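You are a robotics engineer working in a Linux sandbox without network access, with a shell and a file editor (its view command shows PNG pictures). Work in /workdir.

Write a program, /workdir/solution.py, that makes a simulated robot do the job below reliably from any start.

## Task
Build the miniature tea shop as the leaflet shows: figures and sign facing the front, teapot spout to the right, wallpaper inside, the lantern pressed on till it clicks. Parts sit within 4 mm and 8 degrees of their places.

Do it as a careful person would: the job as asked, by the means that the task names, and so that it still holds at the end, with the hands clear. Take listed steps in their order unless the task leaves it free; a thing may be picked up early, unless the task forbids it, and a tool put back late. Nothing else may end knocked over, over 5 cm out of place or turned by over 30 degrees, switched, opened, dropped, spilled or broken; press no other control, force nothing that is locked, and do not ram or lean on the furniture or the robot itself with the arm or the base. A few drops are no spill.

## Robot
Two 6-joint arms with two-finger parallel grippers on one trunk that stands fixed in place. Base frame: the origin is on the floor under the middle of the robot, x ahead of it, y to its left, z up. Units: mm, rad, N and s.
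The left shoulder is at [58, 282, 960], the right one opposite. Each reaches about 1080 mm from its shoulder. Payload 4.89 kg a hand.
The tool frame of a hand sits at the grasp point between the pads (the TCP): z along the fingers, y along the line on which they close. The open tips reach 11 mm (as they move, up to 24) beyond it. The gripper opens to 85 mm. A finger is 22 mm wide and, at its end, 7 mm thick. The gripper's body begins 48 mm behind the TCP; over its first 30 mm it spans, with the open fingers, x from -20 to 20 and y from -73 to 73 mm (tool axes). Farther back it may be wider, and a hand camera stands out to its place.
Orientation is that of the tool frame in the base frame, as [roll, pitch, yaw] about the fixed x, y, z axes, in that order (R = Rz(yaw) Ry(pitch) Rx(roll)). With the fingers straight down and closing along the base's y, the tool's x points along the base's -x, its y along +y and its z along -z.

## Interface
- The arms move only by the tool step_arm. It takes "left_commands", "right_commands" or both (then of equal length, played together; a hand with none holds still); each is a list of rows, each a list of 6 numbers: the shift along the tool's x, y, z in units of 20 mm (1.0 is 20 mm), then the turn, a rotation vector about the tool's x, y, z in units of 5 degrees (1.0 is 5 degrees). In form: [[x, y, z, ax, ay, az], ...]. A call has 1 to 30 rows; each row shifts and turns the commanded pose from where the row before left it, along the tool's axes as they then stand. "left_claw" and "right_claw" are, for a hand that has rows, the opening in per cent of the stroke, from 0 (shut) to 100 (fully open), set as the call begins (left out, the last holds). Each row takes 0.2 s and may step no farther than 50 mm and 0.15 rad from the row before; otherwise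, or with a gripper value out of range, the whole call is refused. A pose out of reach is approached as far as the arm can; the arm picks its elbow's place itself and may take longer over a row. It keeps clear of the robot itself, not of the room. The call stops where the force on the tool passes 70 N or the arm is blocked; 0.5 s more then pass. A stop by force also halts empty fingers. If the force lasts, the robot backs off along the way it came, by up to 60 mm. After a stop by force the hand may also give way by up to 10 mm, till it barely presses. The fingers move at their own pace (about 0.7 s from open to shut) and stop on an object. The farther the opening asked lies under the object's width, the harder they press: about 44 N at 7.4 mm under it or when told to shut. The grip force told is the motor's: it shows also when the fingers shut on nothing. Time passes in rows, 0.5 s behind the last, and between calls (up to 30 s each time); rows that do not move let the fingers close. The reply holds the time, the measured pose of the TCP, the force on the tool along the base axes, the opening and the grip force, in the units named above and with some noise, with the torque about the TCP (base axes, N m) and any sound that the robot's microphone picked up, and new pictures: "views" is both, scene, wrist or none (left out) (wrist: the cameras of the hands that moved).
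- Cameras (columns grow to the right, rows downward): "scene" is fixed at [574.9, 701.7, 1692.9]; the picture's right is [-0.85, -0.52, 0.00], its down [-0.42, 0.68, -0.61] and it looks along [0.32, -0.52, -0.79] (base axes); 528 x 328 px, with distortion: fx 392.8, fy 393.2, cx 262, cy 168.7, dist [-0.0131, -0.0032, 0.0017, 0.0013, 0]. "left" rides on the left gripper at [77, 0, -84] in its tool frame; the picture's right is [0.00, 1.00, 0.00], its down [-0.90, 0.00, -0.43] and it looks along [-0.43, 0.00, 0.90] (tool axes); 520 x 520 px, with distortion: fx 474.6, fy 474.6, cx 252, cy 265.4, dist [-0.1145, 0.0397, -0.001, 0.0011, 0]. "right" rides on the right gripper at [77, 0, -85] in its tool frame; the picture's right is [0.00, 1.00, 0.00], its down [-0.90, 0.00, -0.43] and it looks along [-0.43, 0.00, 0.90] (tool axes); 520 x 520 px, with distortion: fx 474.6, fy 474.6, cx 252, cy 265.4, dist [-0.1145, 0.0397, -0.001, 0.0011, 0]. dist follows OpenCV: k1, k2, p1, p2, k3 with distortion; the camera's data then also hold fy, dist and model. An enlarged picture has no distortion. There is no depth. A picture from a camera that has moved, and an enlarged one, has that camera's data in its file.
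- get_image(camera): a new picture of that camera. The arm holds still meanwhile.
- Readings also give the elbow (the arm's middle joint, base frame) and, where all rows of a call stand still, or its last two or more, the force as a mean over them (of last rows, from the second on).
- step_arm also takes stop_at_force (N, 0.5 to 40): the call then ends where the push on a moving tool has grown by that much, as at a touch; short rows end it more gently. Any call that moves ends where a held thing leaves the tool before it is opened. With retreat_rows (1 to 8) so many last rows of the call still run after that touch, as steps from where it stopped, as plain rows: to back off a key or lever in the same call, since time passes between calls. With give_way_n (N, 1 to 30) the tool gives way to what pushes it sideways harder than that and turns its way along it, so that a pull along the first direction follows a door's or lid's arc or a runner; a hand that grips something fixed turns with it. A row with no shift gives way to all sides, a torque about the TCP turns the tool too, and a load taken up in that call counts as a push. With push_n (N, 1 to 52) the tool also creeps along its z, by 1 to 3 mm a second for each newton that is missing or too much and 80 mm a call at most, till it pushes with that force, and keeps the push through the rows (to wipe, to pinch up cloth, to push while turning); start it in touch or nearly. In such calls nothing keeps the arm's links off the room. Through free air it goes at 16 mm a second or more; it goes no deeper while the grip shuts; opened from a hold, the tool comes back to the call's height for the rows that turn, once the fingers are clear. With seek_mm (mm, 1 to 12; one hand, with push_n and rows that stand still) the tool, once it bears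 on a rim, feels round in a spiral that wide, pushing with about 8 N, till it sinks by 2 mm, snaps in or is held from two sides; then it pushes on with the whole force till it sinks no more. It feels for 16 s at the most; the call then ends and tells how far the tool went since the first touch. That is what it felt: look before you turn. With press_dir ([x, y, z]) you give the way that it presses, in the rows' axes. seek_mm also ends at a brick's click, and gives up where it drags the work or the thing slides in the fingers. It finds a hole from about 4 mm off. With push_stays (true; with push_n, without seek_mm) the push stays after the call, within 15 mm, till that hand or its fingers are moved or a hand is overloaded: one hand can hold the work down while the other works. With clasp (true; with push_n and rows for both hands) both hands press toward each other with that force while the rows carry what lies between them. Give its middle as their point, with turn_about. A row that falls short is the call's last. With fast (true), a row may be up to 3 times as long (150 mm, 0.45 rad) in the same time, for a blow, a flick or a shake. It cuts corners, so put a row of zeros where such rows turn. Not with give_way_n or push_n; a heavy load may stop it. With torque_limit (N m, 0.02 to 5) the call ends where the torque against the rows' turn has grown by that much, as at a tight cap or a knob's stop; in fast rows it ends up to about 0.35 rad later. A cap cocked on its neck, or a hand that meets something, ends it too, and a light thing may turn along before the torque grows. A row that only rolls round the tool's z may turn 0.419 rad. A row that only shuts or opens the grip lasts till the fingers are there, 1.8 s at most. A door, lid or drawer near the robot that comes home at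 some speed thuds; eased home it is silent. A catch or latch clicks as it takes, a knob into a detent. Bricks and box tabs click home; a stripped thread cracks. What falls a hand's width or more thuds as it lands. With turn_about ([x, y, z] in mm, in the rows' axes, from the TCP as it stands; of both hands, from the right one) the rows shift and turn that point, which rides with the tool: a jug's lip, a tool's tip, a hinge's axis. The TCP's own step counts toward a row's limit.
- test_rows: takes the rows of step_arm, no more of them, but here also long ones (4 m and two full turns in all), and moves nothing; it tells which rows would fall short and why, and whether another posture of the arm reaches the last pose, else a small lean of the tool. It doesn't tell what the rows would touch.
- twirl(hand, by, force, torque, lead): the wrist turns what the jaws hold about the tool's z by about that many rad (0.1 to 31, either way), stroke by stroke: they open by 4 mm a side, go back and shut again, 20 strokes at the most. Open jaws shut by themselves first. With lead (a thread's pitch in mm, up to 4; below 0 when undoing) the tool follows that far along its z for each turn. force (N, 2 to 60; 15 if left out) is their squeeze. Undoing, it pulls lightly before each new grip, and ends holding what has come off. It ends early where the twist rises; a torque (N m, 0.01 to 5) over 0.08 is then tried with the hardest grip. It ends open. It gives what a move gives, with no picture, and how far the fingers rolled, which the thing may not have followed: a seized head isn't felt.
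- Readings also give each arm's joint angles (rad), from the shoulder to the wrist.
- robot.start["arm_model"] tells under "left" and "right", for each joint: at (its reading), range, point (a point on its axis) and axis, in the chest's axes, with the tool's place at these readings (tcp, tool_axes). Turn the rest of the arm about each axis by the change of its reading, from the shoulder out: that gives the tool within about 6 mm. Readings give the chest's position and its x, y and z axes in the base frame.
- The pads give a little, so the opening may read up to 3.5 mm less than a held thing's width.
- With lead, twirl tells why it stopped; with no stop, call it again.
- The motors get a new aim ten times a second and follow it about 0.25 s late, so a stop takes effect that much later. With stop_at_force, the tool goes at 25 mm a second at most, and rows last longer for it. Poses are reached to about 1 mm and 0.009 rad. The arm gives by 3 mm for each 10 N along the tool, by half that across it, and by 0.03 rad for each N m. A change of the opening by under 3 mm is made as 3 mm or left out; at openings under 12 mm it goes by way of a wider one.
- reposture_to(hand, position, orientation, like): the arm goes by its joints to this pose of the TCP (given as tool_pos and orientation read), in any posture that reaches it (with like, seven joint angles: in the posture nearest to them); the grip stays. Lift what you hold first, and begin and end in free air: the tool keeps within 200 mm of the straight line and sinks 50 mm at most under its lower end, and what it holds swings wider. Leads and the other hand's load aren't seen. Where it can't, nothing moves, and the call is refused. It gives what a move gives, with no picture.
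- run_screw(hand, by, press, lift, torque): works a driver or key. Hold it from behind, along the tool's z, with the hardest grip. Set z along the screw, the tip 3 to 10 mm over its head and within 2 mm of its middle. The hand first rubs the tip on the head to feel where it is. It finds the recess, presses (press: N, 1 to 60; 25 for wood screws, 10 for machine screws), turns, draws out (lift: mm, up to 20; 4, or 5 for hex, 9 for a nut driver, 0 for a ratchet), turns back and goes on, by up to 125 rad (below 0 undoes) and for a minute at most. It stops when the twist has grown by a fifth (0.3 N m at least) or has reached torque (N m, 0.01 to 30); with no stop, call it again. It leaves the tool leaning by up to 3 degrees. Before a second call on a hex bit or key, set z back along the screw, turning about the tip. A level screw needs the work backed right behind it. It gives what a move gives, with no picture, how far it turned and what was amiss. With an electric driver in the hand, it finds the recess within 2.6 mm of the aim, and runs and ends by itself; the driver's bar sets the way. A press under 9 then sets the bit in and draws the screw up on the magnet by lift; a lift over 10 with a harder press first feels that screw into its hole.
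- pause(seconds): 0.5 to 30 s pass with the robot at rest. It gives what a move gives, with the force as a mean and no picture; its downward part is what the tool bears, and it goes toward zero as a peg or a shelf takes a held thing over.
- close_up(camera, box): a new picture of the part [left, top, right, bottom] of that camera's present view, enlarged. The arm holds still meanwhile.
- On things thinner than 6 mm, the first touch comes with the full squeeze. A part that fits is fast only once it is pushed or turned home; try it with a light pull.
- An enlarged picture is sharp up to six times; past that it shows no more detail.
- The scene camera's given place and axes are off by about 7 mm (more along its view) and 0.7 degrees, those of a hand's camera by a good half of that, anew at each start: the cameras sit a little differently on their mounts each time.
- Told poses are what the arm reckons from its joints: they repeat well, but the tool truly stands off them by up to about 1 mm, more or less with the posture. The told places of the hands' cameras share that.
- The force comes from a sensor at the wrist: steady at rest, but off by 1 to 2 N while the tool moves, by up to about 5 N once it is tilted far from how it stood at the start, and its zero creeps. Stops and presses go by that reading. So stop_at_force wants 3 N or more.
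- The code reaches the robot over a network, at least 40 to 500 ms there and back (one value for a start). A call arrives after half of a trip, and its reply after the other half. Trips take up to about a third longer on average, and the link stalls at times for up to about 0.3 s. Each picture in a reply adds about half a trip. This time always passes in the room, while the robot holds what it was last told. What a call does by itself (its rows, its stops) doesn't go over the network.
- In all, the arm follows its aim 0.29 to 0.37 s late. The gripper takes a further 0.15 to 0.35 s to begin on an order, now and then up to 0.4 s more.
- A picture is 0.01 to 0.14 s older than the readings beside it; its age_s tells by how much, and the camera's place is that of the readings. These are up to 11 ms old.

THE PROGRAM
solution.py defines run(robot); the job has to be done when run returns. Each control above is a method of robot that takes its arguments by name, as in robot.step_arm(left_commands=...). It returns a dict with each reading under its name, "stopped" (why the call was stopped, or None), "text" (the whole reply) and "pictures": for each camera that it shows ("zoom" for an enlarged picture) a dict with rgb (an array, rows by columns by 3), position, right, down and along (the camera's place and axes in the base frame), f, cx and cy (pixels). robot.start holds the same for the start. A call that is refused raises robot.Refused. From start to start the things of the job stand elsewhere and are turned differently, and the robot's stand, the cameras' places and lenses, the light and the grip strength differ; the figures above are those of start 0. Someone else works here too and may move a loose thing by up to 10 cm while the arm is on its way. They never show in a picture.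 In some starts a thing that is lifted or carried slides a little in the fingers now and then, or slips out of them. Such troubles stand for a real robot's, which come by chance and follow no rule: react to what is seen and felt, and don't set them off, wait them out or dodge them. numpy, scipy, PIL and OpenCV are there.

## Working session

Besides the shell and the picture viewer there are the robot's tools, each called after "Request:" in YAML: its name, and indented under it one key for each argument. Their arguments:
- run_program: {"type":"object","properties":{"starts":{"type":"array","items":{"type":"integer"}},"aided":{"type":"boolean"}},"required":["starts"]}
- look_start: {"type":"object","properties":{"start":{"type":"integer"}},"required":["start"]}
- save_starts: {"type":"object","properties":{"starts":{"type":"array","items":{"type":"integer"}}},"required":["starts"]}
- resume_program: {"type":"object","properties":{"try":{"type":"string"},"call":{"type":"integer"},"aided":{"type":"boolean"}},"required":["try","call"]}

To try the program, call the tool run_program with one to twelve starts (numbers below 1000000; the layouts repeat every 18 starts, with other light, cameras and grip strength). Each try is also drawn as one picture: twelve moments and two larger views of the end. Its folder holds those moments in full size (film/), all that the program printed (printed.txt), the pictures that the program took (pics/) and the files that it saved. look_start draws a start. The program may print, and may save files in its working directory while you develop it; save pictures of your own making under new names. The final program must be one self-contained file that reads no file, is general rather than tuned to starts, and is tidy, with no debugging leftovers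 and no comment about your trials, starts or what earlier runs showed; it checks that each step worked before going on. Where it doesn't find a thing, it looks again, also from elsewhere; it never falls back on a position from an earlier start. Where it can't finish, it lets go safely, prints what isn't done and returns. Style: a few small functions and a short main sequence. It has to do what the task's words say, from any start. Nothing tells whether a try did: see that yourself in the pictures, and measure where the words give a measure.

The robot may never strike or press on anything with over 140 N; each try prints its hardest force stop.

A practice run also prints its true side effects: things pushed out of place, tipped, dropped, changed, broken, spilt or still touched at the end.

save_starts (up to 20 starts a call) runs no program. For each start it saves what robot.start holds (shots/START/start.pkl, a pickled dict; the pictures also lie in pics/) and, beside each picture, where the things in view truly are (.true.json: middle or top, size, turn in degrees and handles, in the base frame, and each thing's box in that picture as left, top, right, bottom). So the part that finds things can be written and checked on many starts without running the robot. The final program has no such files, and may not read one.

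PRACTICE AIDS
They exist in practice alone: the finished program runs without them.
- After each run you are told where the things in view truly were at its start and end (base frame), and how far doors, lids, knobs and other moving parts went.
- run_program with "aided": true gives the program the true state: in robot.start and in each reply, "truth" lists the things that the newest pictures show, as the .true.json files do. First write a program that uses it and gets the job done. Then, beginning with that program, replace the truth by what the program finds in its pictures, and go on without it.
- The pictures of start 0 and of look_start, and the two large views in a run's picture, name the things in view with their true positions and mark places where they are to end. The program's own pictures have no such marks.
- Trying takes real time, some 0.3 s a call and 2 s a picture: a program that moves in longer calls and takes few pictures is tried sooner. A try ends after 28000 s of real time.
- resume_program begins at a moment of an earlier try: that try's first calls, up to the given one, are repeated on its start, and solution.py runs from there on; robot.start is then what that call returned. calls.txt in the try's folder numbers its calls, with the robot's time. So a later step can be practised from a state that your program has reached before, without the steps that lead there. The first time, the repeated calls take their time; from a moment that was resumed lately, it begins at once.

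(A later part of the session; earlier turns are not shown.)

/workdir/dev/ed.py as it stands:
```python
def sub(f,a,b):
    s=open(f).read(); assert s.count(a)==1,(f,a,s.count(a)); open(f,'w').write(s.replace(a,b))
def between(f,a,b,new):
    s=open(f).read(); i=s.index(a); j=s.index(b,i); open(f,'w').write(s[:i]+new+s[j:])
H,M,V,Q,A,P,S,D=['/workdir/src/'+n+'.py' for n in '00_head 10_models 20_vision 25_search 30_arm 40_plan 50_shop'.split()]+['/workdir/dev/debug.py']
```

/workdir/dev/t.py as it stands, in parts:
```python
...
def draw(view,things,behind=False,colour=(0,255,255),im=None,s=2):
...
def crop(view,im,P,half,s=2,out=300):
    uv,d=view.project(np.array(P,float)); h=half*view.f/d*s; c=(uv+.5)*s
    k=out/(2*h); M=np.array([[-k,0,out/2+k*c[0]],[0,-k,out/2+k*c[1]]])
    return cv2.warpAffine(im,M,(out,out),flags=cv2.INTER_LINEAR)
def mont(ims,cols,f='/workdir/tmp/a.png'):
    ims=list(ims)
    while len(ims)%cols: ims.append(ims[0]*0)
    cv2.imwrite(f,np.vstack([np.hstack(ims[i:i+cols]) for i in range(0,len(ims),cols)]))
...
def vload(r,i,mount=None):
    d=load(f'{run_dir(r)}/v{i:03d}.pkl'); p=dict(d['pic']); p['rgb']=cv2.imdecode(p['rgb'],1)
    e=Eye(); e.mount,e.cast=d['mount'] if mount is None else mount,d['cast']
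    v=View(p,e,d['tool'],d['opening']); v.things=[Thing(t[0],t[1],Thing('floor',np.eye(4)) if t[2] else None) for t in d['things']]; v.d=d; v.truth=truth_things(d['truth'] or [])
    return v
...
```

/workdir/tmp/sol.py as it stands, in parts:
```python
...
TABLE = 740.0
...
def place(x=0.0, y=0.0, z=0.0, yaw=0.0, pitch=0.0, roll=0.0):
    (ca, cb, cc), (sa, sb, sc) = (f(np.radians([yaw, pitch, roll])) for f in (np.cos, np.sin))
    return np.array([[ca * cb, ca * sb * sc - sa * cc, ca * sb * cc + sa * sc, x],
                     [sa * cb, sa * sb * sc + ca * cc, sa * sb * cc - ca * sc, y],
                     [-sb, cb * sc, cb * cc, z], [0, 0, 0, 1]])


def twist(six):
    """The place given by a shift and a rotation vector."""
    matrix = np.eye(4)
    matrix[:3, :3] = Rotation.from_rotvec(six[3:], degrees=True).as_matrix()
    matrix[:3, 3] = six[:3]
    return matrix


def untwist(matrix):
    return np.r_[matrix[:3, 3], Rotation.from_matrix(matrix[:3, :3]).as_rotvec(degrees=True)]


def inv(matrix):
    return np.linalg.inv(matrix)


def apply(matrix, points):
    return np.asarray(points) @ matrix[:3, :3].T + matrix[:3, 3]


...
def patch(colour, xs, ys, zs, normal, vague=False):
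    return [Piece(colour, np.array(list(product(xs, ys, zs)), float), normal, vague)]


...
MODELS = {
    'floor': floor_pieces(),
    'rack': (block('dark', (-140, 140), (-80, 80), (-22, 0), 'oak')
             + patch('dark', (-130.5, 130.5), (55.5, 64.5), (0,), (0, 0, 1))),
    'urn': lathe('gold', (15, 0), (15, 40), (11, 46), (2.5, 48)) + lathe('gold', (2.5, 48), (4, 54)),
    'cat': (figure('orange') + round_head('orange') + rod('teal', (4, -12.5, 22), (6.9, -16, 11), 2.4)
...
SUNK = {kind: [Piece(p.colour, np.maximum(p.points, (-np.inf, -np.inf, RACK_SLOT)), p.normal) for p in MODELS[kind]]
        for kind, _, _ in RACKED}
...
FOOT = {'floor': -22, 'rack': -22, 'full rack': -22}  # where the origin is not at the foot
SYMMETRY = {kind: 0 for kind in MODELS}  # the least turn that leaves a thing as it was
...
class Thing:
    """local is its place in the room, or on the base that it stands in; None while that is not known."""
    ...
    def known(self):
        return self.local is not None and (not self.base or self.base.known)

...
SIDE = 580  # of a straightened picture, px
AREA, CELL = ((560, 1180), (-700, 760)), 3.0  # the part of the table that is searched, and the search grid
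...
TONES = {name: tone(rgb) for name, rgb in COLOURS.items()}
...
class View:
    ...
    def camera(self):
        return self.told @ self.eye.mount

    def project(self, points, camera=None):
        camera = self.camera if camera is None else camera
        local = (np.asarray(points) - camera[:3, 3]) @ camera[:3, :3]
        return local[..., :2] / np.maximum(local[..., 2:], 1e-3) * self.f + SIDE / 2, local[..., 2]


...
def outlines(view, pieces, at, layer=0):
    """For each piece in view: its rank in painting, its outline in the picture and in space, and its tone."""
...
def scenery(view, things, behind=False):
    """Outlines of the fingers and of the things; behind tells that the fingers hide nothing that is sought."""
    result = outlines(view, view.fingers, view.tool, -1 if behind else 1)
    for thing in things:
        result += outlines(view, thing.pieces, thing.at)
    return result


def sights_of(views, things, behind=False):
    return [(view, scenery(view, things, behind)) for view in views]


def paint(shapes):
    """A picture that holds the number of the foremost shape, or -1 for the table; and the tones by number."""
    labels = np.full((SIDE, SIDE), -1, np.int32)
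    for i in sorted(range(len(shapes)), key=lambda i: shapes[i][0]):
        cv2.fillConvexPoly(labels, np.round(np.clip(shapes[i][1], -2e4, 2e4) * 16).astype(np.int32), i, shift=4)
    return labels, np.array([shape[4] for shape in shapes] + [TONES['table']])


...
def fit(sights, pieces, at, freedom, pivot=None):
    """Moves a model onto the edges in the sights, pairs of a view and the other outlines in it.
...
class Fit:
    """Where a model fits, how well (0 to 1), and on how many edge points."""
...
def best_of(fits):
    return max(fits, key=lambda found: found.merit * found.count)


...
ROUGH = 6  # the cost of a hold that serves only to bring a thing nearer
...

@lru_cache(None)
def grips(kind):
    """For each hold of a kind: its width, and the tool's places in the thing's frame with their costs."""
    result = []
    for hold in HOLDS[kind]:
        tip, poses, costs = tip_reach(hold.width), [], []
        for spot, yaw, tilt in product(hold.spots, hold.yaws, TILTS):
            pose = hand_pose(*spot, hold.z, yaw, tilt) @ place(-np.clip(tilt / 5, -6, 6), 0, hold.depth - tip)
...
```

View /workdir/tmp/a.png

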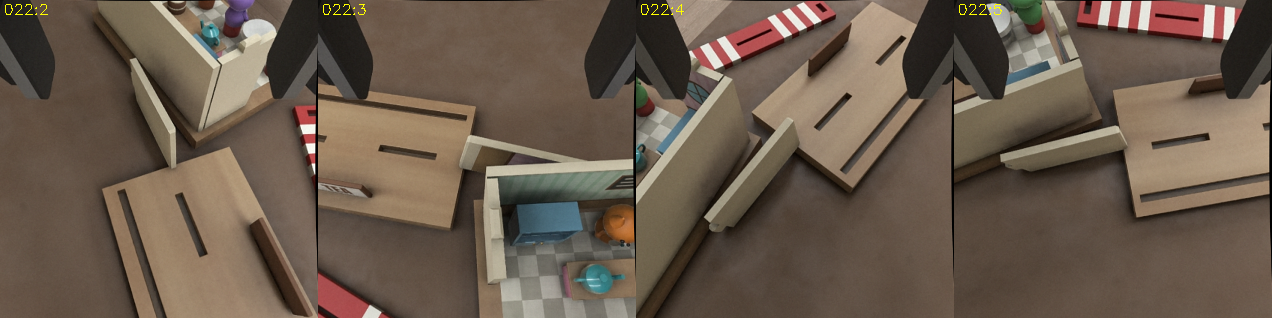

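```bash
cd /workdir/dev
cat > ../src/27_hunt.py <<'EOF'
@lru_cache(None)
def corners_of(kind):
    points = np.vstack([piece.points for piece in MODELS[kind]])
    return points[ConvexHull(points).vertices]


def middle_of(kind):
    return (corners_of(kind).min(0) + corners_of(kind).max(0)) / 2


def skin(kind, random, count=130):
    """Points spread over a model's surface, with their normals and the names of their colours."""
    hulls = [(piece.colour, ConvexHull(piece.points)) for piece in MODELS[kind] if not piece.normal]
    corners = np.vstack([hull.points[hull.simplices] for _, hull in hulls])
    areas = np.cumsum(np.linalg.norm(np.cross(*(corners[:, 1:] - corners[:, :1]).transpose(1, 0, 2)), axis=1))
    chosen = np.searchsorted(areas, (np.arange(count) + 0.5) * areas[-1] / count)
    points = np.einsum('nk,nkc->nc', random.dirichlet((1, 1, 1), count), corners[chosen])
    normals = np.vstack([hull.equations[:, :3] for _, hull in hulls])[chosen]
    colours = np.array([colour for colour, hull in hulls for _ in hull.simplices], object)[chosen]
    for piece in (piece for piece in MODELS[kind] if piece.normal):
        inside = (points > piece.points.min(0) - 0.6) & (points < piece.points.max(0) + 0.6)
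        colours[inside.all(1) & (normals @ piece.normal > 0.9)] = piece.colour
    return points, normals, colours


def novelty(view, known, colours):
    """For each colour a picture: positive where it shows unexpectedly, negative where bare ground shows."""
    def likeness(tones):
        return np.exp(-(((view.raw_tones - view.eye.cast - tones) / (0.1, 0.13, 0.3)) ** 2).sum(2))

    labels, tones = paint(scenery(view, known))
    usual = likeness(tones[labels])
    covered = paint(scenery(view, [thing for thing in known if thing.kind not in FOOT]))[0] >= 0
    maps = np.array([(likeness(TONES[colour]) - usual).clip(np.where(covered, 0, -1)) for colour in colours])
    return maps * view.shown


def likely_places(views, kind, known, spot, count=12):
    """Places near a spot, turned any way, at which a kind of thing would explain what is new in the views."""
    random, middle = np.random.default_rng(0), middle_of(kind)
    points, normals, colours = skin(kind, random)
    names, layer = np.unique(colours, return_inverse=True)
    maps, points = [novelty(view, known, names) for view in views], points - middle

    def scores(turns, centres):
        spots, facing = (np.float32(v @ turns.as_matrix().transpose(0, 2, 1)) for v in (points, normals))
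        centres[:, 2] = np.maximum(centres[:, 2], TABLE - spots[..., 2].min(1))
        total = 0
        for view, evidence in zip(views, maps):
            toward = view.camera[:3, 3] - centres
            weights = (facing @ np.float32(toward / np.linalg.norm(toward, axis=1)[:, None])[..., None])[..., 0]
            u, v = view.project(spots + centres[:, None])[0].clip(0, SIDE - 1).astype(int).transpose(2, 0, 1)
            total += (evidence[layer, v, u] * weights.clip(0)).sum(1)
        return total

    turns = Rotation.random(30000, random)
    centres = random.uniform((-150, -150, -60), (150, 150, 160), (30000, 3)) + (*spot[:2], TABLE)
    best = np.argsort(-scores(turns, centres))
    for spread in np.geomspace(25, 1.5, 14):
        best = best[:int(30 + 10 * spread)]
        changes = random.normal(0, spread, (len(best), 40, 6)) * random.uniform(0.2, 1, (len(best), 40, 1))
        changes[:, 0] = 0
        parents, changes = np.repeat(best, 40), changes.reshape(-1, 6)
        turns = Rotation.from_rotvec(1.5 * changes[:, 3:], degrees=True) * turns[parents]
        centres = centres[parents] + changes[:, :3]
        merits = scores(turns, centres).reshape(-1, 40)
        best = (merits.argmax(1) + 40 * np.arange(len(merits)))[np.argsort(-merits.max(1))]
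    return [twist(np.r_[centres[i], turns[i].as_rotvec(degrees=True)]) @ place(*-middle) for i in best[:count]]


def fit_fallen(views, kind, known, spot):
    """The best fit near a spot for a thing that may lie or lean in any way."""
    sights, middle, starts = sights_of(views, known), place(*middle_of(kind)), []
    for at in likely_places(views, kind, known, spot, 30):
        for flip in (place(), place(yaw=180), place(pitch=180), place(roll=180)):
            start = at @ middle @ flip
            if len(starts) < 24 and all(np.linalg.norm(untwist(inv(other) @ start)) > 10 for other in starts):
                starts.append(start)
    return best_of(fit_freely(sights, kind, start @ inv(middle), 8) for start in starts)


def fit_freely(sights, kind, at, play):
    turn = 0 if SYMMETRY[kind] == 0 else play
    at, share, count = fit(sights, MODELS[kind], at, (play,) * 5 + (turn,), at @ place(*middle_of(kind)))
    return Fit(at, 0.5 * share * min(count / 25, 1), count)


EOF
python - <<'EOF'
from ed import *
sub(P,'''@lru_cache(None)
def corners_of(kind):
    points = np.vstack([piece.points for piece in MODELS[kind]])
    return points[ConvexHull(points).vertices]


''','')
EOF
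cat > t26.py <<'EOF'
from t import *
CASES=[('022',range(2,6),'short wall',(837,248),-1),('021_start82',range(164,170),'short wall',(923,66),0),('021_start73',range(164,170),'short wall',(787,84),0),('021_start76',range(150,156),'short wall',(837,248),-1),('021_start77',range(64,70),'counter',(747,40),0)]
ims=[]
for r,ix,kind,spot,which in [CASES[int(a)] for a in sys.argv[1:]] or CASES:
    vs=[vload(r,i) for i in ix]; known=list(vs[0].things)
    c=[t for t in known if t.kind==kind]
    lost=c[0] if len(c)==1 else min(c,key=lambda t:np.linalg.norm(t.at[:2,3]-((869,344) if which else (880,430))))
    known.remove(lost); t0=time.time()
    L=likely_places(vs,kind,known,spot); t1=time.time()
    f=fit_fallen(vs,kind,known,spot); m=apply(f.at,middle_of(kind))
    print(r,'first',apply(L[0],middle_of(kind)).round(),'fit',m.round(1),'up',f.at[2,:3],'m %.2f'%f.merit,f.count,'t %.0f %.0f'%(t1-t0,time.time()-t1),[(t['centre'],t['tilt']) for v in vs for t in v.d['truth'] or [] if kind.split()[0] in t['name'] and np.linalg.norm(m-t['centre'])<80][:1])
    th=Thing(kind,f.at)
    for v in sorted(vs,key=lambda v:np.linalg.norm(v.project(m)[0]-290))[:2]:
        im=draw(v,[th],s=2); ims.append(crop(v,im,m,95,out=230))
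mont(ims,6)
EOF
python t26.py
```

```text
022 first [766. 149. 763.] fit [766.9 142.7 766.8] up [-0.63  0.77 -0.02] m 0.07 50 t 3 4 []
021_start82 first [1096.  -19.  849.] fit [1088.5  -20.7  852.6] up [0.58 0.81 0.05] m 0.21 167 t 4 5 []
021_start73 first [798. -49. 782.] fit [797.6 -44.1 790. ] up [0.23 0.97 0.  ] m 0.24 128 t 4 5 []
021_start76 first [760. 145. 774.] fit [748.7 110.6 755.9] up [ 0.28  0.96 -0.02] m 0.21 34 t 4 5 []
021_start77 first [762.  37. 771.] fit [770.8  42.5 783.6] up [0.09 0.07 0.99] m 0.27 136 t 4 5 [([765.0, 43.0, 787.0], 36)]
```

View /workdir/tmp/a.png

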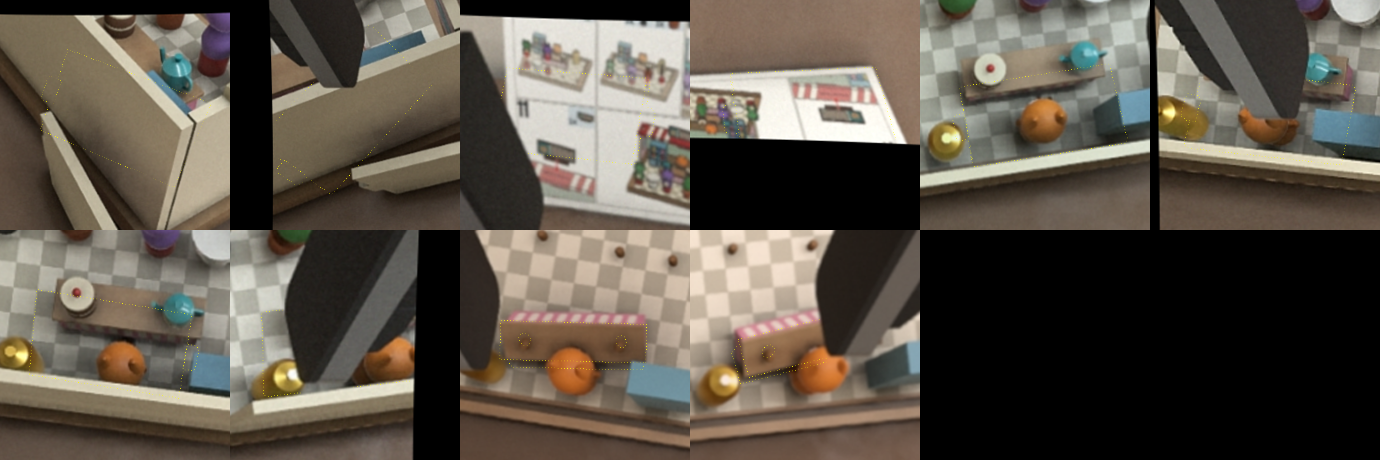

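```bash
cd /workdir/dev; python - <<'EOF'
from ed import *
U='/workdir/src/27_hunt.py'
between(U,'def novelty','def likely_places','''def novelty(view, known, colours):
    """For each colour a picture: positive where it shows unexpectedly, negative where bare ground shows."""
    def likeness(tones, shade):
        return np.exp(-(((view.raw_tones - tones) / (0.09, 0.13, shade)) ** 2).sum(2))

    labels, tones = paint(scenery(view, known))
    expected = tones[labels] + view.eye.cast
    usual = likeness(expected, 0.5)
    for same in (expected[..., 2] == value for value in np.unique(expected[..., 2])):
        expected[same] = np.median(view.raw_tones[same], 0)
    usual = np.maximum(usual, likeness(expected, 0.25))
    ground = paint(outlines(view, patch('table', (600, 1060), AREA[1], (TABLE,), (0, 0, 1)), place()))[0] >= 0
    covered = paint(scenery(view, [thing for thing in known if thing.kind not in FOOT]))[0] >= 0
    maps = [(likeness(TONES[colour] + view.eye.cast, 0.35) - usual).clip(covered - 1) for colour in colours]
    return np.array(maps) * (view.shown & (ground | (labels >= 0)))


''')
EOF
cat > t27.py <<'EOF'
from t import *
CASES=[('022',(2,4),'short wall',-1),('021_start82',(168,),'short wall',0),('021_start73',(168,),'short wall',0),('021_start76',(154,),'short wall',-1),('021_start77',(68,),'counter',0)]
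ims=[];ms=[]
for r,ix,kind,which in CASES:
  for i in ix:
    v=vload(r,i); known=list(v.things); c=[t for t in known if t.kind==kind]
    lost=c[0] if len(c)==1 else min(c,key=lambda t:np.linalg.norm(t.at[:2,3]-((869,344) if which else (880,430))))
    known.remove(lost); names=sorted(set(skin(kind,np.random.default_rng(0))[2])); n=novelty(v,known,names).max(0)
    im=np.dstack([(-n).clip(0)*120,n.clip(0)*255,n.clip(0)*255]).astype(np.uint8)[::-1,::-1]
    ms.append(cv2.resize(im,(230,230),interpolation=cv2.INTER_AREA)); ims.append(cv2.resize(draw(v,[],s=1)[::-1,::-1],(230,230),interpolation=cv2.INTER_AREA))
mont(ims+ms,6)
EOF
python t27.py; python t26.py >../tmp/o1.txt; cat ../tmp/o1.txt; python t27.py
```

```text
022 first [802. 160. 807.] fit [830.9 211.  786.4] up [ 0.94  0.3  -0.18] m 0.24 418 t 3 4 []
021_start82 first [932.  55. 818.] fit [932.4  53.6 825.3] up [-0.12 -0.14  0.98] m 0.36 445 t 4 5 []
021_start73 first [780.  83. 810.] fit [777.8  90.1 826.7] up [ 0.25 -0.08  0.96] m 0.18 107 t 4 5 []
021_start76 first [792. 107. 814.] fit [790.5  87.3 832.7] up [0.36 0.28 0.89] m 0.29 84 t 4 5 []
021_start77 first [762.  38. 773.] fit [770.6  42.5 782.6] up [-0.08 -0.08  0.99] m 0.26 132 t 4 5 [([765.0, 43.0, 787.0], 36)]
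```

View /workdir/tmp/a.png

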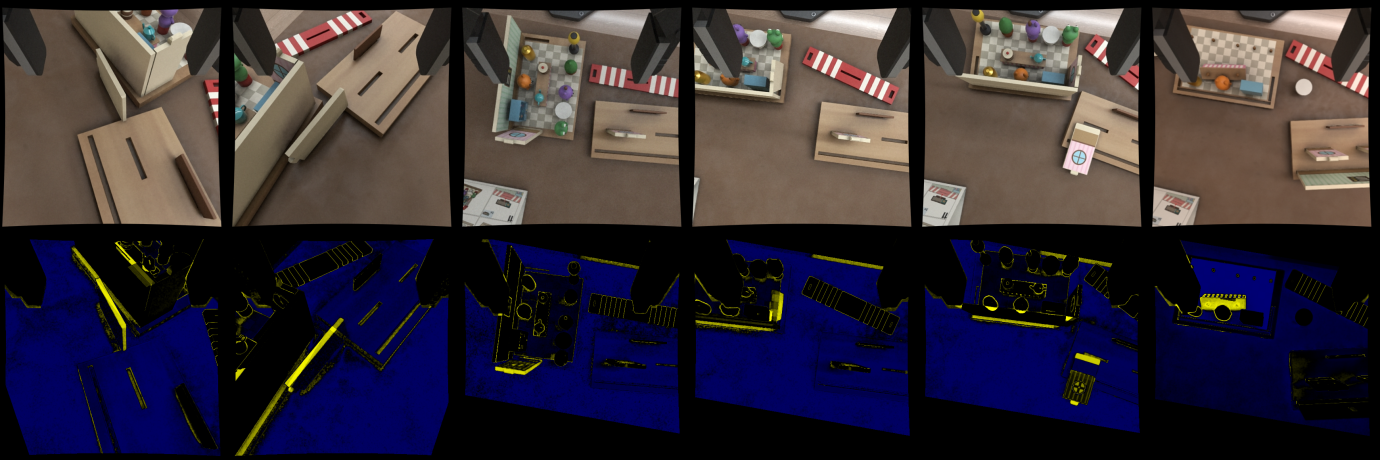

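```bash
cd /workdir/dev; cat > t28.py <<'EOF'
from t import *
np.set_printoptions(precision=3)
def at(r,i,name,x,y,h=3):
    v=vload(r,i); u,w=int(579-x*580/230),int(579-y*580/230); t=(v.raw_tones-v.eye.cast)[w-h:w+h+1,u-h:u+h+1].reshape(-1,3); print(name,t.mean(0),t.std(0))
at('022',2,'wall side',110,88);at('022',2,'table',45,150,20);at('022',2,'table shadow',100,108);at('022',2,'long back',125,55);at('022',2,'rack',150,205)
at('022',4,'wall side',315-230,155);at('022',4,'table',400-230,170,20);at('022',4,'shadow',318-230,172)
at('021_start76',154,'pink lit',1072-920,170,2);at('021_start76',154,'panel lit',1086-920,139,2);at('021_start76',154,'table',1000-920,170,20)
for c in 'table beige cream pink panel oak wood grey white'.split(): print(c,TONES[c],end='; ')
EOF
python t28.py
```

```text
wall side [ 0.119 -0.235  1.813] [0.004 0.005 0.007]
table [ 0.178 -0.165  1.76 ] [0.008 0.008 0.006]
table shadow [ 0.164 -0.152  1.711] [0.005 0.008 0.006]
long back [ 0.123 -0.206  1.822] [0.006 0.006 0.008]
rack [ 0.168 -0.192  1.919] [0.003 0.004 0.003]
wall side [ 0.19  -0.206  1.485] [0.023 0.029 0.039]
table [ 0.173 -0.158  1.751] [0.008 0.01  0.006]
shadow [ 0.158 -0.14   1.697] [0.007 0.004 0.008]
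pink lit [ 0.096 -0.048  2.12 ] [0.036 0.051 0.006]
panel lit [ 0.165 -0.284  1.969] [0.002 0.003 0.001]
table [ 0.171 -0.154  1.807] [0.007 0.009 0.006]
table [ 0.166 -0.151  1.798]; beige [ 0.05  -0.159  1.902]; cream [ 0.051 -0.126  2.077]; pink [0.244 0.034 1.89 ]; panel [ 0.228 -0.331  1.686]; oak [ 0.197 -0.264  1.913]; wood [ 0.166 -0.229  1.973]; grey [ 0.019 -0.089  2.08 ]; white [ 0.004 -0.042  2.136]; 
```

```bash
cd /workdir; ls; ls src dev; wc -l src/*.py
```

```text
__pycache__
dev
pics
runs
shots
solution.py
src
src_c2
src_c3
start0
tmp
dev:
build.sh
debug.py
dry.py
e1.py
e2.py
ed.py
geo.py
lay.py
leaf.py
lg.sh
lib0.py
lib1.py
mont.py
pick.py
show.py
side.py
sum.py
t.py
t1.py
t10.py
t11.py
t12.py
t13.py
t14.py
t15.py
t16.py
t17.py
t18.py
t19.py
t2.py
t20.py
t21.py
t22.py
t23.py
t24.py
t25.py
t26.py
t27.py
t28.py
t3.py
t4.py
t5.py
t6.py
t7.py
t8.py
t9.py
trace.py

src:
00_head.py
10_models.py
20_vision.py
25_search.py
27_hunt.py
30_arm.py
40_plan.py
50_shop.py
   78 src/00_head.py
  213 src/10_models.py
  204 src/20_vision.py
  132 src/25_search.py
   92 src/27_hunt.py
  119 src/30_arm.py
  213 src/40_plan.py
  550 src/50_shop.py
 1601 total
```

```bash
cd /workdir; cat src/00_head.py src/10_models.py
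```

```text
"""Builds the miniature tea shop in the leaflet's order.

Every thing is a small model of coloured convex pieces, fitted to the edges in the hand cameras' pictures.
A planner picks the hand and the grip for each part from the arms' reach and the room around the fingers.
Units are mm and degrees; a place is a 4 x 4 matrix; a thing's front is its -y side.
"""
from contextlib import suppress
from dataclasses import dataclass
from functools import lru_cache
from itertools import permutations, product

import cv2
import numpy as np
from scipy.ndimage import gaussian_filter1d
from scipy.optimize import least_squares
from scipy.spatial import ConvexHull
from scipy.spatial.transform import Rotation

TABLE = 740.0


class Trouble(Exception):
    """A step did not work."""


class Blocked(Trouble):
    """An arm stopped short without touching anything, as it does when the other arm is in its way."""


# ---------------------------------------------------------------- geometry

def place(x=0.0, y=0.0, z=0.0, yaw=0.0, pitch=0.0, roll=0.0):
    (ca, cb, cc), (sa, sb, sc) = (f(np.radians([yaw, pitch, roll])) for f in (np.cos, np.sin))
    return np.array([[ca * cb, ca * sb * sc - sa * cc, ca * sb * cc + sa * sc, x],
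                     [sa * cb, sa * sb * sc + ca * cc, sa * sb * cc - ca * sc, y],
                     [-sb, cb * sc, cb * cc, z], [0, 0, 0, 1]])


def twist(six):
    """The place given by a shift and a rotation vector."""
    matrix = np.eye(4)
    matrix[:3, :3] = Rotation.from_rotvec(six[3:], degrees=True).as_matrix()
    matrix[:3, 3] = six[:3]
    return matrix


def untwist(matrix):
    return np.r_[matrix[:3, 3], Rotation.from_matrix(matrix[:3, :3]).as_rotvec(degrees=True)]


def inv(matrix):
    return np.linalg.inv(matrix)


def apply(matrix, points):
    return np.asarray(points) @ matrix[:3, :3].T + matrix[:3, 3]


def raised(matrix, height):
    return place(z=height) @ matrix


def yaw_of(matrix):
    return np.degrees(np.arctan2(matrix[1, 0], matrix[0, 0]))


def upright(matrix, z):
    return place(*matrix[:2, 3], z, yaw_of(matrix))


def lean_of(matrix):
    return np.degrees(np.arccos(np.clip(matrix[2, 2], -1, 1)))


def wrap(angle, period=360):
    return (angle + period / 2) % period - period / 2


# ---------------------------------------------------------------- models of the things

COLOURS = dict(  # as they show where the table shows as given
    table=(110, 92, 78), white=(235, 234, 224), grey=(208, 204, 186), dim=(105, 98, 88), wood=(182, 153, 120),
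    oak=(160, 130, 98), peg=(130, 97, 66), dark=(62, 48, 36), red=(160, 58, 56), maroon=(92, 35, 31),
    clay=(174, 103, 69), rust=(105, 64, 44), green=(78, 125, 76), leaf=(62, 99, 55), purple=(107, 81, 129),
    orange=(184, 108, 47), teal=(78, 138, 137), sky=(116, 160, 177), blue=(72, 94, 101), shelf=(42, 58, 61),
    yellow=(190, 165, 60), gold=(115, 82, 32), black=(50, 48, 47), pink=(140, 108, 112), cream=(214, 203, 178),
    beige=(135, 128, 108), cocoa=(80, 58, 48), mint=(130, 152, 125), panel=(90, 70, 48))


@dataclass
class Piece:
    """A convex body, or with a normal a flat patch on the body listed before it; vague if only its colour counts."""
    colour: str
    points: np.ndarray
    normal: tuple = None
    vague: bool = False


def ring(radius, z, x=0.0, y=0.0, count=32):
    angles = np.arange(count) * 2 * np.pi / count
    return np.c_[x + radius * np.cos(angles), y + radius * np.sin(angles), np.full(count, z)]


def lathe(colour, *profile, x=0.0, y=0.0, top=None):
    """A turned body from (radius, height) pairs; top is the colour of its level top, if that shows."""
    body = [Piece(colour, np.vstack([ring(r, z, x, y) for r, z in profile]))]
    return body + ([Piece(top, ring(*profile[-1], x, y), (0, 0, 1))] if top else [])


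def ball(colour, x, y, z, *radii):
    """A ball with one radius, or with one along each axis."""
    count = 32 if radii[0] > 10 else 12
    unit = np.vstack([ring(np.cos(a), np.sin(a), count=count) for a in np.radians(np.arange(-82.5, 90, 15))])
    return [Piece(colour, unit * radii + (x, y, z))]


def patch(colour, xs, ys, zs, normal, vague=False):
    return [Piece(colour, np.array(list(product(xs, ys, zs)), float), normal, vague)]


def block(colour, xs, ys, zs, top=None):
    return patch(colour, xs, ys, zs, None) + (patch(top, xs, ys, zs[1:], (0, 0, 1)) if top else [])


def rod(colour, start, end, radius):
    return [Piece(colour, np.vstack([ball(colour, *p, radius)[0].points[::3] for p in (start, end)]))]


def peg(x, y, z, top, colour='peg'):
    return lathe(colour, (4, z), (4, top - 2.2), (2.5, top), x=x, y=y)


def tab(colour, x, y, half, z, top, bevel=1.5):
    return [Piece(colour, np.array([(x + i * (half - cut), y + j * (4 - cut), h) for i in (-1, 1) for j in (-1, 1)
                                    for cut, h in ((0, z), (0, top - 2.2), (bevel, top))]))]


def figure(colour):
    pieces = lathe(colour, (13, 0), (14.6, 5), (15.3, 9), (12.5, 18), (9, 25)) + ball('beige', 0, -13, 13.5, 7, 4, 9)
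    for side in (-1, 1):
        pieces += rod(colour, (side * 11.3, -2.3, 20), (side * 15.5, -5, 12.4), 3.4)
    return pieces


def round_head(colour):
    return (ball(colour, 0, 0, 38.4, 18.2, 18.2, 16.3) + ball('white', 0, -17.6, 34.8, 3.8, 1.5, 1.5)
            + ball('black', 0, -19.4, 36, 1.5) + ball('black', -7.3, -16.8, 42, 1.8))


def wall(paper, half):
    front = (0, -1, 0)
    return (block('beige', (-half, half), (-4, 4), (0, 126), 'cream')
            + patch('panel', (1 - half, half - 1), (-4,), (15, 49.5), front)
            + patch(paper, (1 - half, half - 1), (-4,), (49.5, 125.5), front))


def floor_pieces():
    up = (0, 0, 1)
    pieces = block('dark', (-140, 140), (-95, 95), (-22, 0), 'wood')
    pieces += patch('white', (-118, 118), (-90, 74), (0,), up)
    xs, ys = np.linspace(-118, 118, 13), np.linspace(74, -90, 9)
    for i, j in product(range(12), range(8)):
        if (i + j) % 2 == 0:
            pieces += patch('grey', xs[i:i + 2], ys[j:j + 2], (0,), up)
    pieces += patch('dark', (-130.3, 130.3), (77.7, 86.3), (0,), up)
    for side in (-1, 1):
        pieces += patch('dark', (side * 121.7, side * 130.3), (7.7, 76.3), (0,), up)
    for x, y in ((-108, -60), (-62, -60), (-16, -60), (52, -64), (112, -64), (0, 52), (80, 54)):
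        pieces += peg(x, y, 0, 9)
    return pieces + tab('peg', -78, 55, 12, 0, 9) + tab('peg', 0, 6, 20, 0, 9)


def awning_pieces():
    up = (0, 0, 1)
    pieces = block('maroon', (-138, 138), (-26, 26), (0, 10), 'red')
    for side in (-1, 1):
        for x in (38, 66, 94):
            pieces += patch('white', (side * x, side * (x + 14)), (-26.4, 26.4), (10.3,), up)
            for y in (-1, 1):
                pieces += patch('dim', (side * x, side * (x + 14)), (y * 26.4,), (0, 10.3), (0, y, 0))
        pieces += patch('dark', (side * 121, side * 131), (-11, 11), (10,), up)
    return pieces + patch('dark', (-30.4, 30.4), (-2.8, 2.8), (10,), up)


def dresser_pieces():
    pieces = block('blue', (-26, 26), (-12, 12), (0, 73), 'sky')
    for zs, cups in (((50, 70), ('gold', 'pink')), ((26, 48), ('rust', 'maroon'))):
        pieces += patch('shelf', (-23.5, 23.5), (-12,), zs, (0, -1, 0))
        for colour, xs in zip(cups, ((-18, -9), (9, 18))):
            pieces += patch(colour, xs, (-12,), (zs[1] - 13, zs[1]), (0, -1, 0), vague=True)
    return pieces


def counter_pieces():
    pieces = block('pink', (-55, 55), (-14, 14), (0, 28)) + block('panel', (-58, 58), (-16, 16), (28, 31), 'wood')
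    return pieces + peg(-38, 0, 31, 40) + peg(38, 0, 31, 40)


def frog_pieces():
    pieces = figure('green') + ball('green', 0, 0, 37.2, 18.9, 16.7, 11.1)
    for side in (-1, 1):
        pieces += (ball('green', side * 9.9, -4, 50.5, 6.2) + ball('white', side * 9.5, -9.4, 51.3, 3.8)
                   + ball('black', side * 9.5, -11.9, 51.8, 1.6) + ball('green', side * 10.3, -9.8, 2.5, 6, 5.8, 1.5))
    return pieces


MODELS = {
    'floor': floor_pieces(),
    'rack': (block('dark', (-140, 140), (-80, 80), (-22, 0), 'oak')
             + patch('dark', (-130.5, 130.5), (55.5, 64.5), (0,), (0, 0, 1))),
    'urn': lathe('gold', (15, 0), (15, 40), (11, 46), (2.5, 48)) + lathe('gold', (2.5, 48), (4, 54)),
    'cat': (figure('orange') + round_head('orange') + rod('teal', (4, -12.5, 22), (6.9, -16, 11), 2.4)
            + lathe('orange', (7.4, 48), (0.7, 60.6), x=-10.2) + lathe('orange', (7.4, 48), (0.7, 60.6), x=10.2)),
    'dresser': dresser_pieces(),
    'counter': counter_pieces(),
    'cake': (lathe('cocoa', (13, 0), (13, 7.5)) + lathe('beige', (13.1, 7.5), (13.1, 9)) +
             lathe('cocoa', (13, 9), (13, 17)) + lathe('beige', (13, 17), (13, 18.3), top='cream')
             + ball('red', 0, 0, 21, 3.4)),
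    'teapot': (lathe('teal', (10.5, 0), (12, 11), (10.7, 17), (6, 21), (2, 22)) + lathe('teal', (2, 22), (3, 26))
               + rod('teal', (-11, 0, 16), (-17.3, 0, 15.5), 1.4) + rod('teal', (-17.5, 0, 15), (-17.5, 0, 7), 1.4)
               + rod('teal', (-11, 0, 6), (-17.3, 0, 6.5), 1.4)
               + rod('teal', (11, 0, 8), (15.5, 0, 12.5), 1.7) + rod('teal', (15.5, 0, 12.5), (18, 0, 19.5), 1.7)),
    'stool': lathe('maroon', (13, 0), (13, 16.5), (12, 18), top='red') + peg(0, 0, 18, 27),
    'table': (lathe('dim', (14, 0), (14, 10), (6, 14)) + lathe('dim', (6, 14), (5, 28))
              + lathe('dim', (22, 28), (22, 36), top='white')),
    'rabbit': (figure('purple') + round_head('purple') + ball('black', 7.3, -16.8, 42, 1.8)
               + ball('purple', -7.2, 0, 60.2, 4.5, 4.5, 10.6) + ball('cocoa', 7.2, 0, 60.2, 4.5, 4.5, 10.6)),
    'frog': frog_pieces(),
    'lamp post': (lathe('black', (14, 0), (14, 10), (6, 15)) + lathe('black', (6, 15), (5.3, 63))
                  + lathe('black', (5.3, 63), (8.3, 66)) + peg(0, 0, 66, 75, 'black')),
    'plant pot': (lathe('rust', (12, 0), (14.3, 18)) + lathe('rust', (16, 18), (16, 22), top='clay')
                  + peg(0, 0, 22, 41, 'rust')),
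    'lantern': (lathe('yellow', (9, 0), (13, 5), (14, 11), (12.7, 19), (8, 25))
                + lathe('black', (8, 25), (8, 28))),
    'bush': lathe('leaf', (14, 0), (17, 5), (17, 9), (16, 20), (9.5, 34), (3, 44)),
    'long wall': wall('mint', 130) + patch('black', (-21, 21), (-4,), (82, 113), (0, -1, 0)),
    'short wall': (wall('pink', 34) + [Piece('cocoa', ring(20, 0)[:, [0, 2, 1]] + (0, -4, 87.5), (0, -1, 0)),
                                       Piece('sky', ring(17, 0)[:, [0, 2, 1]] + (0, -4, 87.5), (0, -1, 0))]
                   + tab('cream', 0, 0, 10, 126, 136, 2.2)),
    'awning': awning_pieces(),
    'sign': (block('cocoa', (-30, 30), (-2.5, 2.5), (0, 12))
             + block('cocoa', (-45, 45), (-2.5, 2.5), (12, 44), 'rust')
             + patch('teal', (-42.3, -17), (-2.5,), (14, 42.3), (0, -1, 0))
             + patch('dim', (-17, 42.3), (-2.5,), (14, 42.3), (0, -1, 0))),
}

RACK_SLOT = 12.0  # how deep the walls and the sign stand in the rack
RACKED = [('long wall', 0, 60), ('short wall', -70, 0), ('short wall', 70, 0), ('sign', 0, -60)]
SUNK = {kind: [Piece(p.colour, np.maximum(p.points, (-np.inf, -np.inf, RACK_SLOT)), p.normal) for p in MODELS[kind]]
        for kind, _, _ in RACKED}
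MODELS['full rack'] = MODELS['rack'] + [Piece(p.colour, p.points + (x, y, -RACK_SLOT), p.normal)
                                        for kind, x, y in RACKED for p in SUNK[kind]]
FOOT = {'floor': -22, 'rack': -22, 'full rack': -22}  # where the origin is not at the foot
SYMMETRY = {kind: 0 for kind in MODELS}  # the least turn that leaves a thing as it was
SYMMETRY.update({kind: 360 for kind in ('floor', 'rack', 'full rack', 'cat', 'dresser', 'teapot', 'rabbit', 'frog',
                                        'long wall', 'short wall', 'sign')}, counter=180, awning=180)
TOPS = {  # what shows from above: colours, height, and radius or half length and half width
    'floor': (('white', 'grey', 'wood'), 22, 140, 95), 'rack': (('oak',), 22, 140, 80),
    'full rack': (('cream',), 136, 130, 4), 'long wall': (('cream',), 136, 130, 4),
    'short wall': (('cream',), 136, 34, 4), 'sign': (('rust',), 54, 45, 3),
    'awning': (('red', 'white'), 10, 138, 26), 'counter': (('wood',), 31, 58, 16), 'dresser': (('sky',), 73, 26, 12),
    'urn': (('gold', 'yellow'), 30, 16), 'cat': (('orange',), 36, 18), 'cake': (('cream',), 18, 13),
    'teapot': (('teal',), 12, 12), 'stool': (('red', 'maroon'), 16, 13), 'table': (('white',), 36, 22),
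    'rabbit': (('purple',), 36, 18), 'frog': (('green',), 34, 18), 'lamp post': (('black',), 10, 14),
    'plant pot': (('clay',), 22, 16), 'lantern': (('yellow', 'black'), 14, 14), 'bush': (('leaf',), 15, 17)}


@dataclass(eq=False)
class Thing:
    """local is its place in the room, or on the base that it stands in; None while that is not known."""
    kind: str
    local: np.ndarray = None
    base: 'Thing' = None

    @property
    def known(self):
        return self.local is not None and (not self.base or self.base.known)

    @property
    def at(self):
        return self.base.at @ self.local if self.base else self.local

    @at.setter
    def at(self, at):
        self.local = inv(self.base.at) @ at if self.base else at

    @property
    def pieces(self):
        return SUNK[self.kind] if self.base and self.kind in SUNK else MODELS[self.kind]
```

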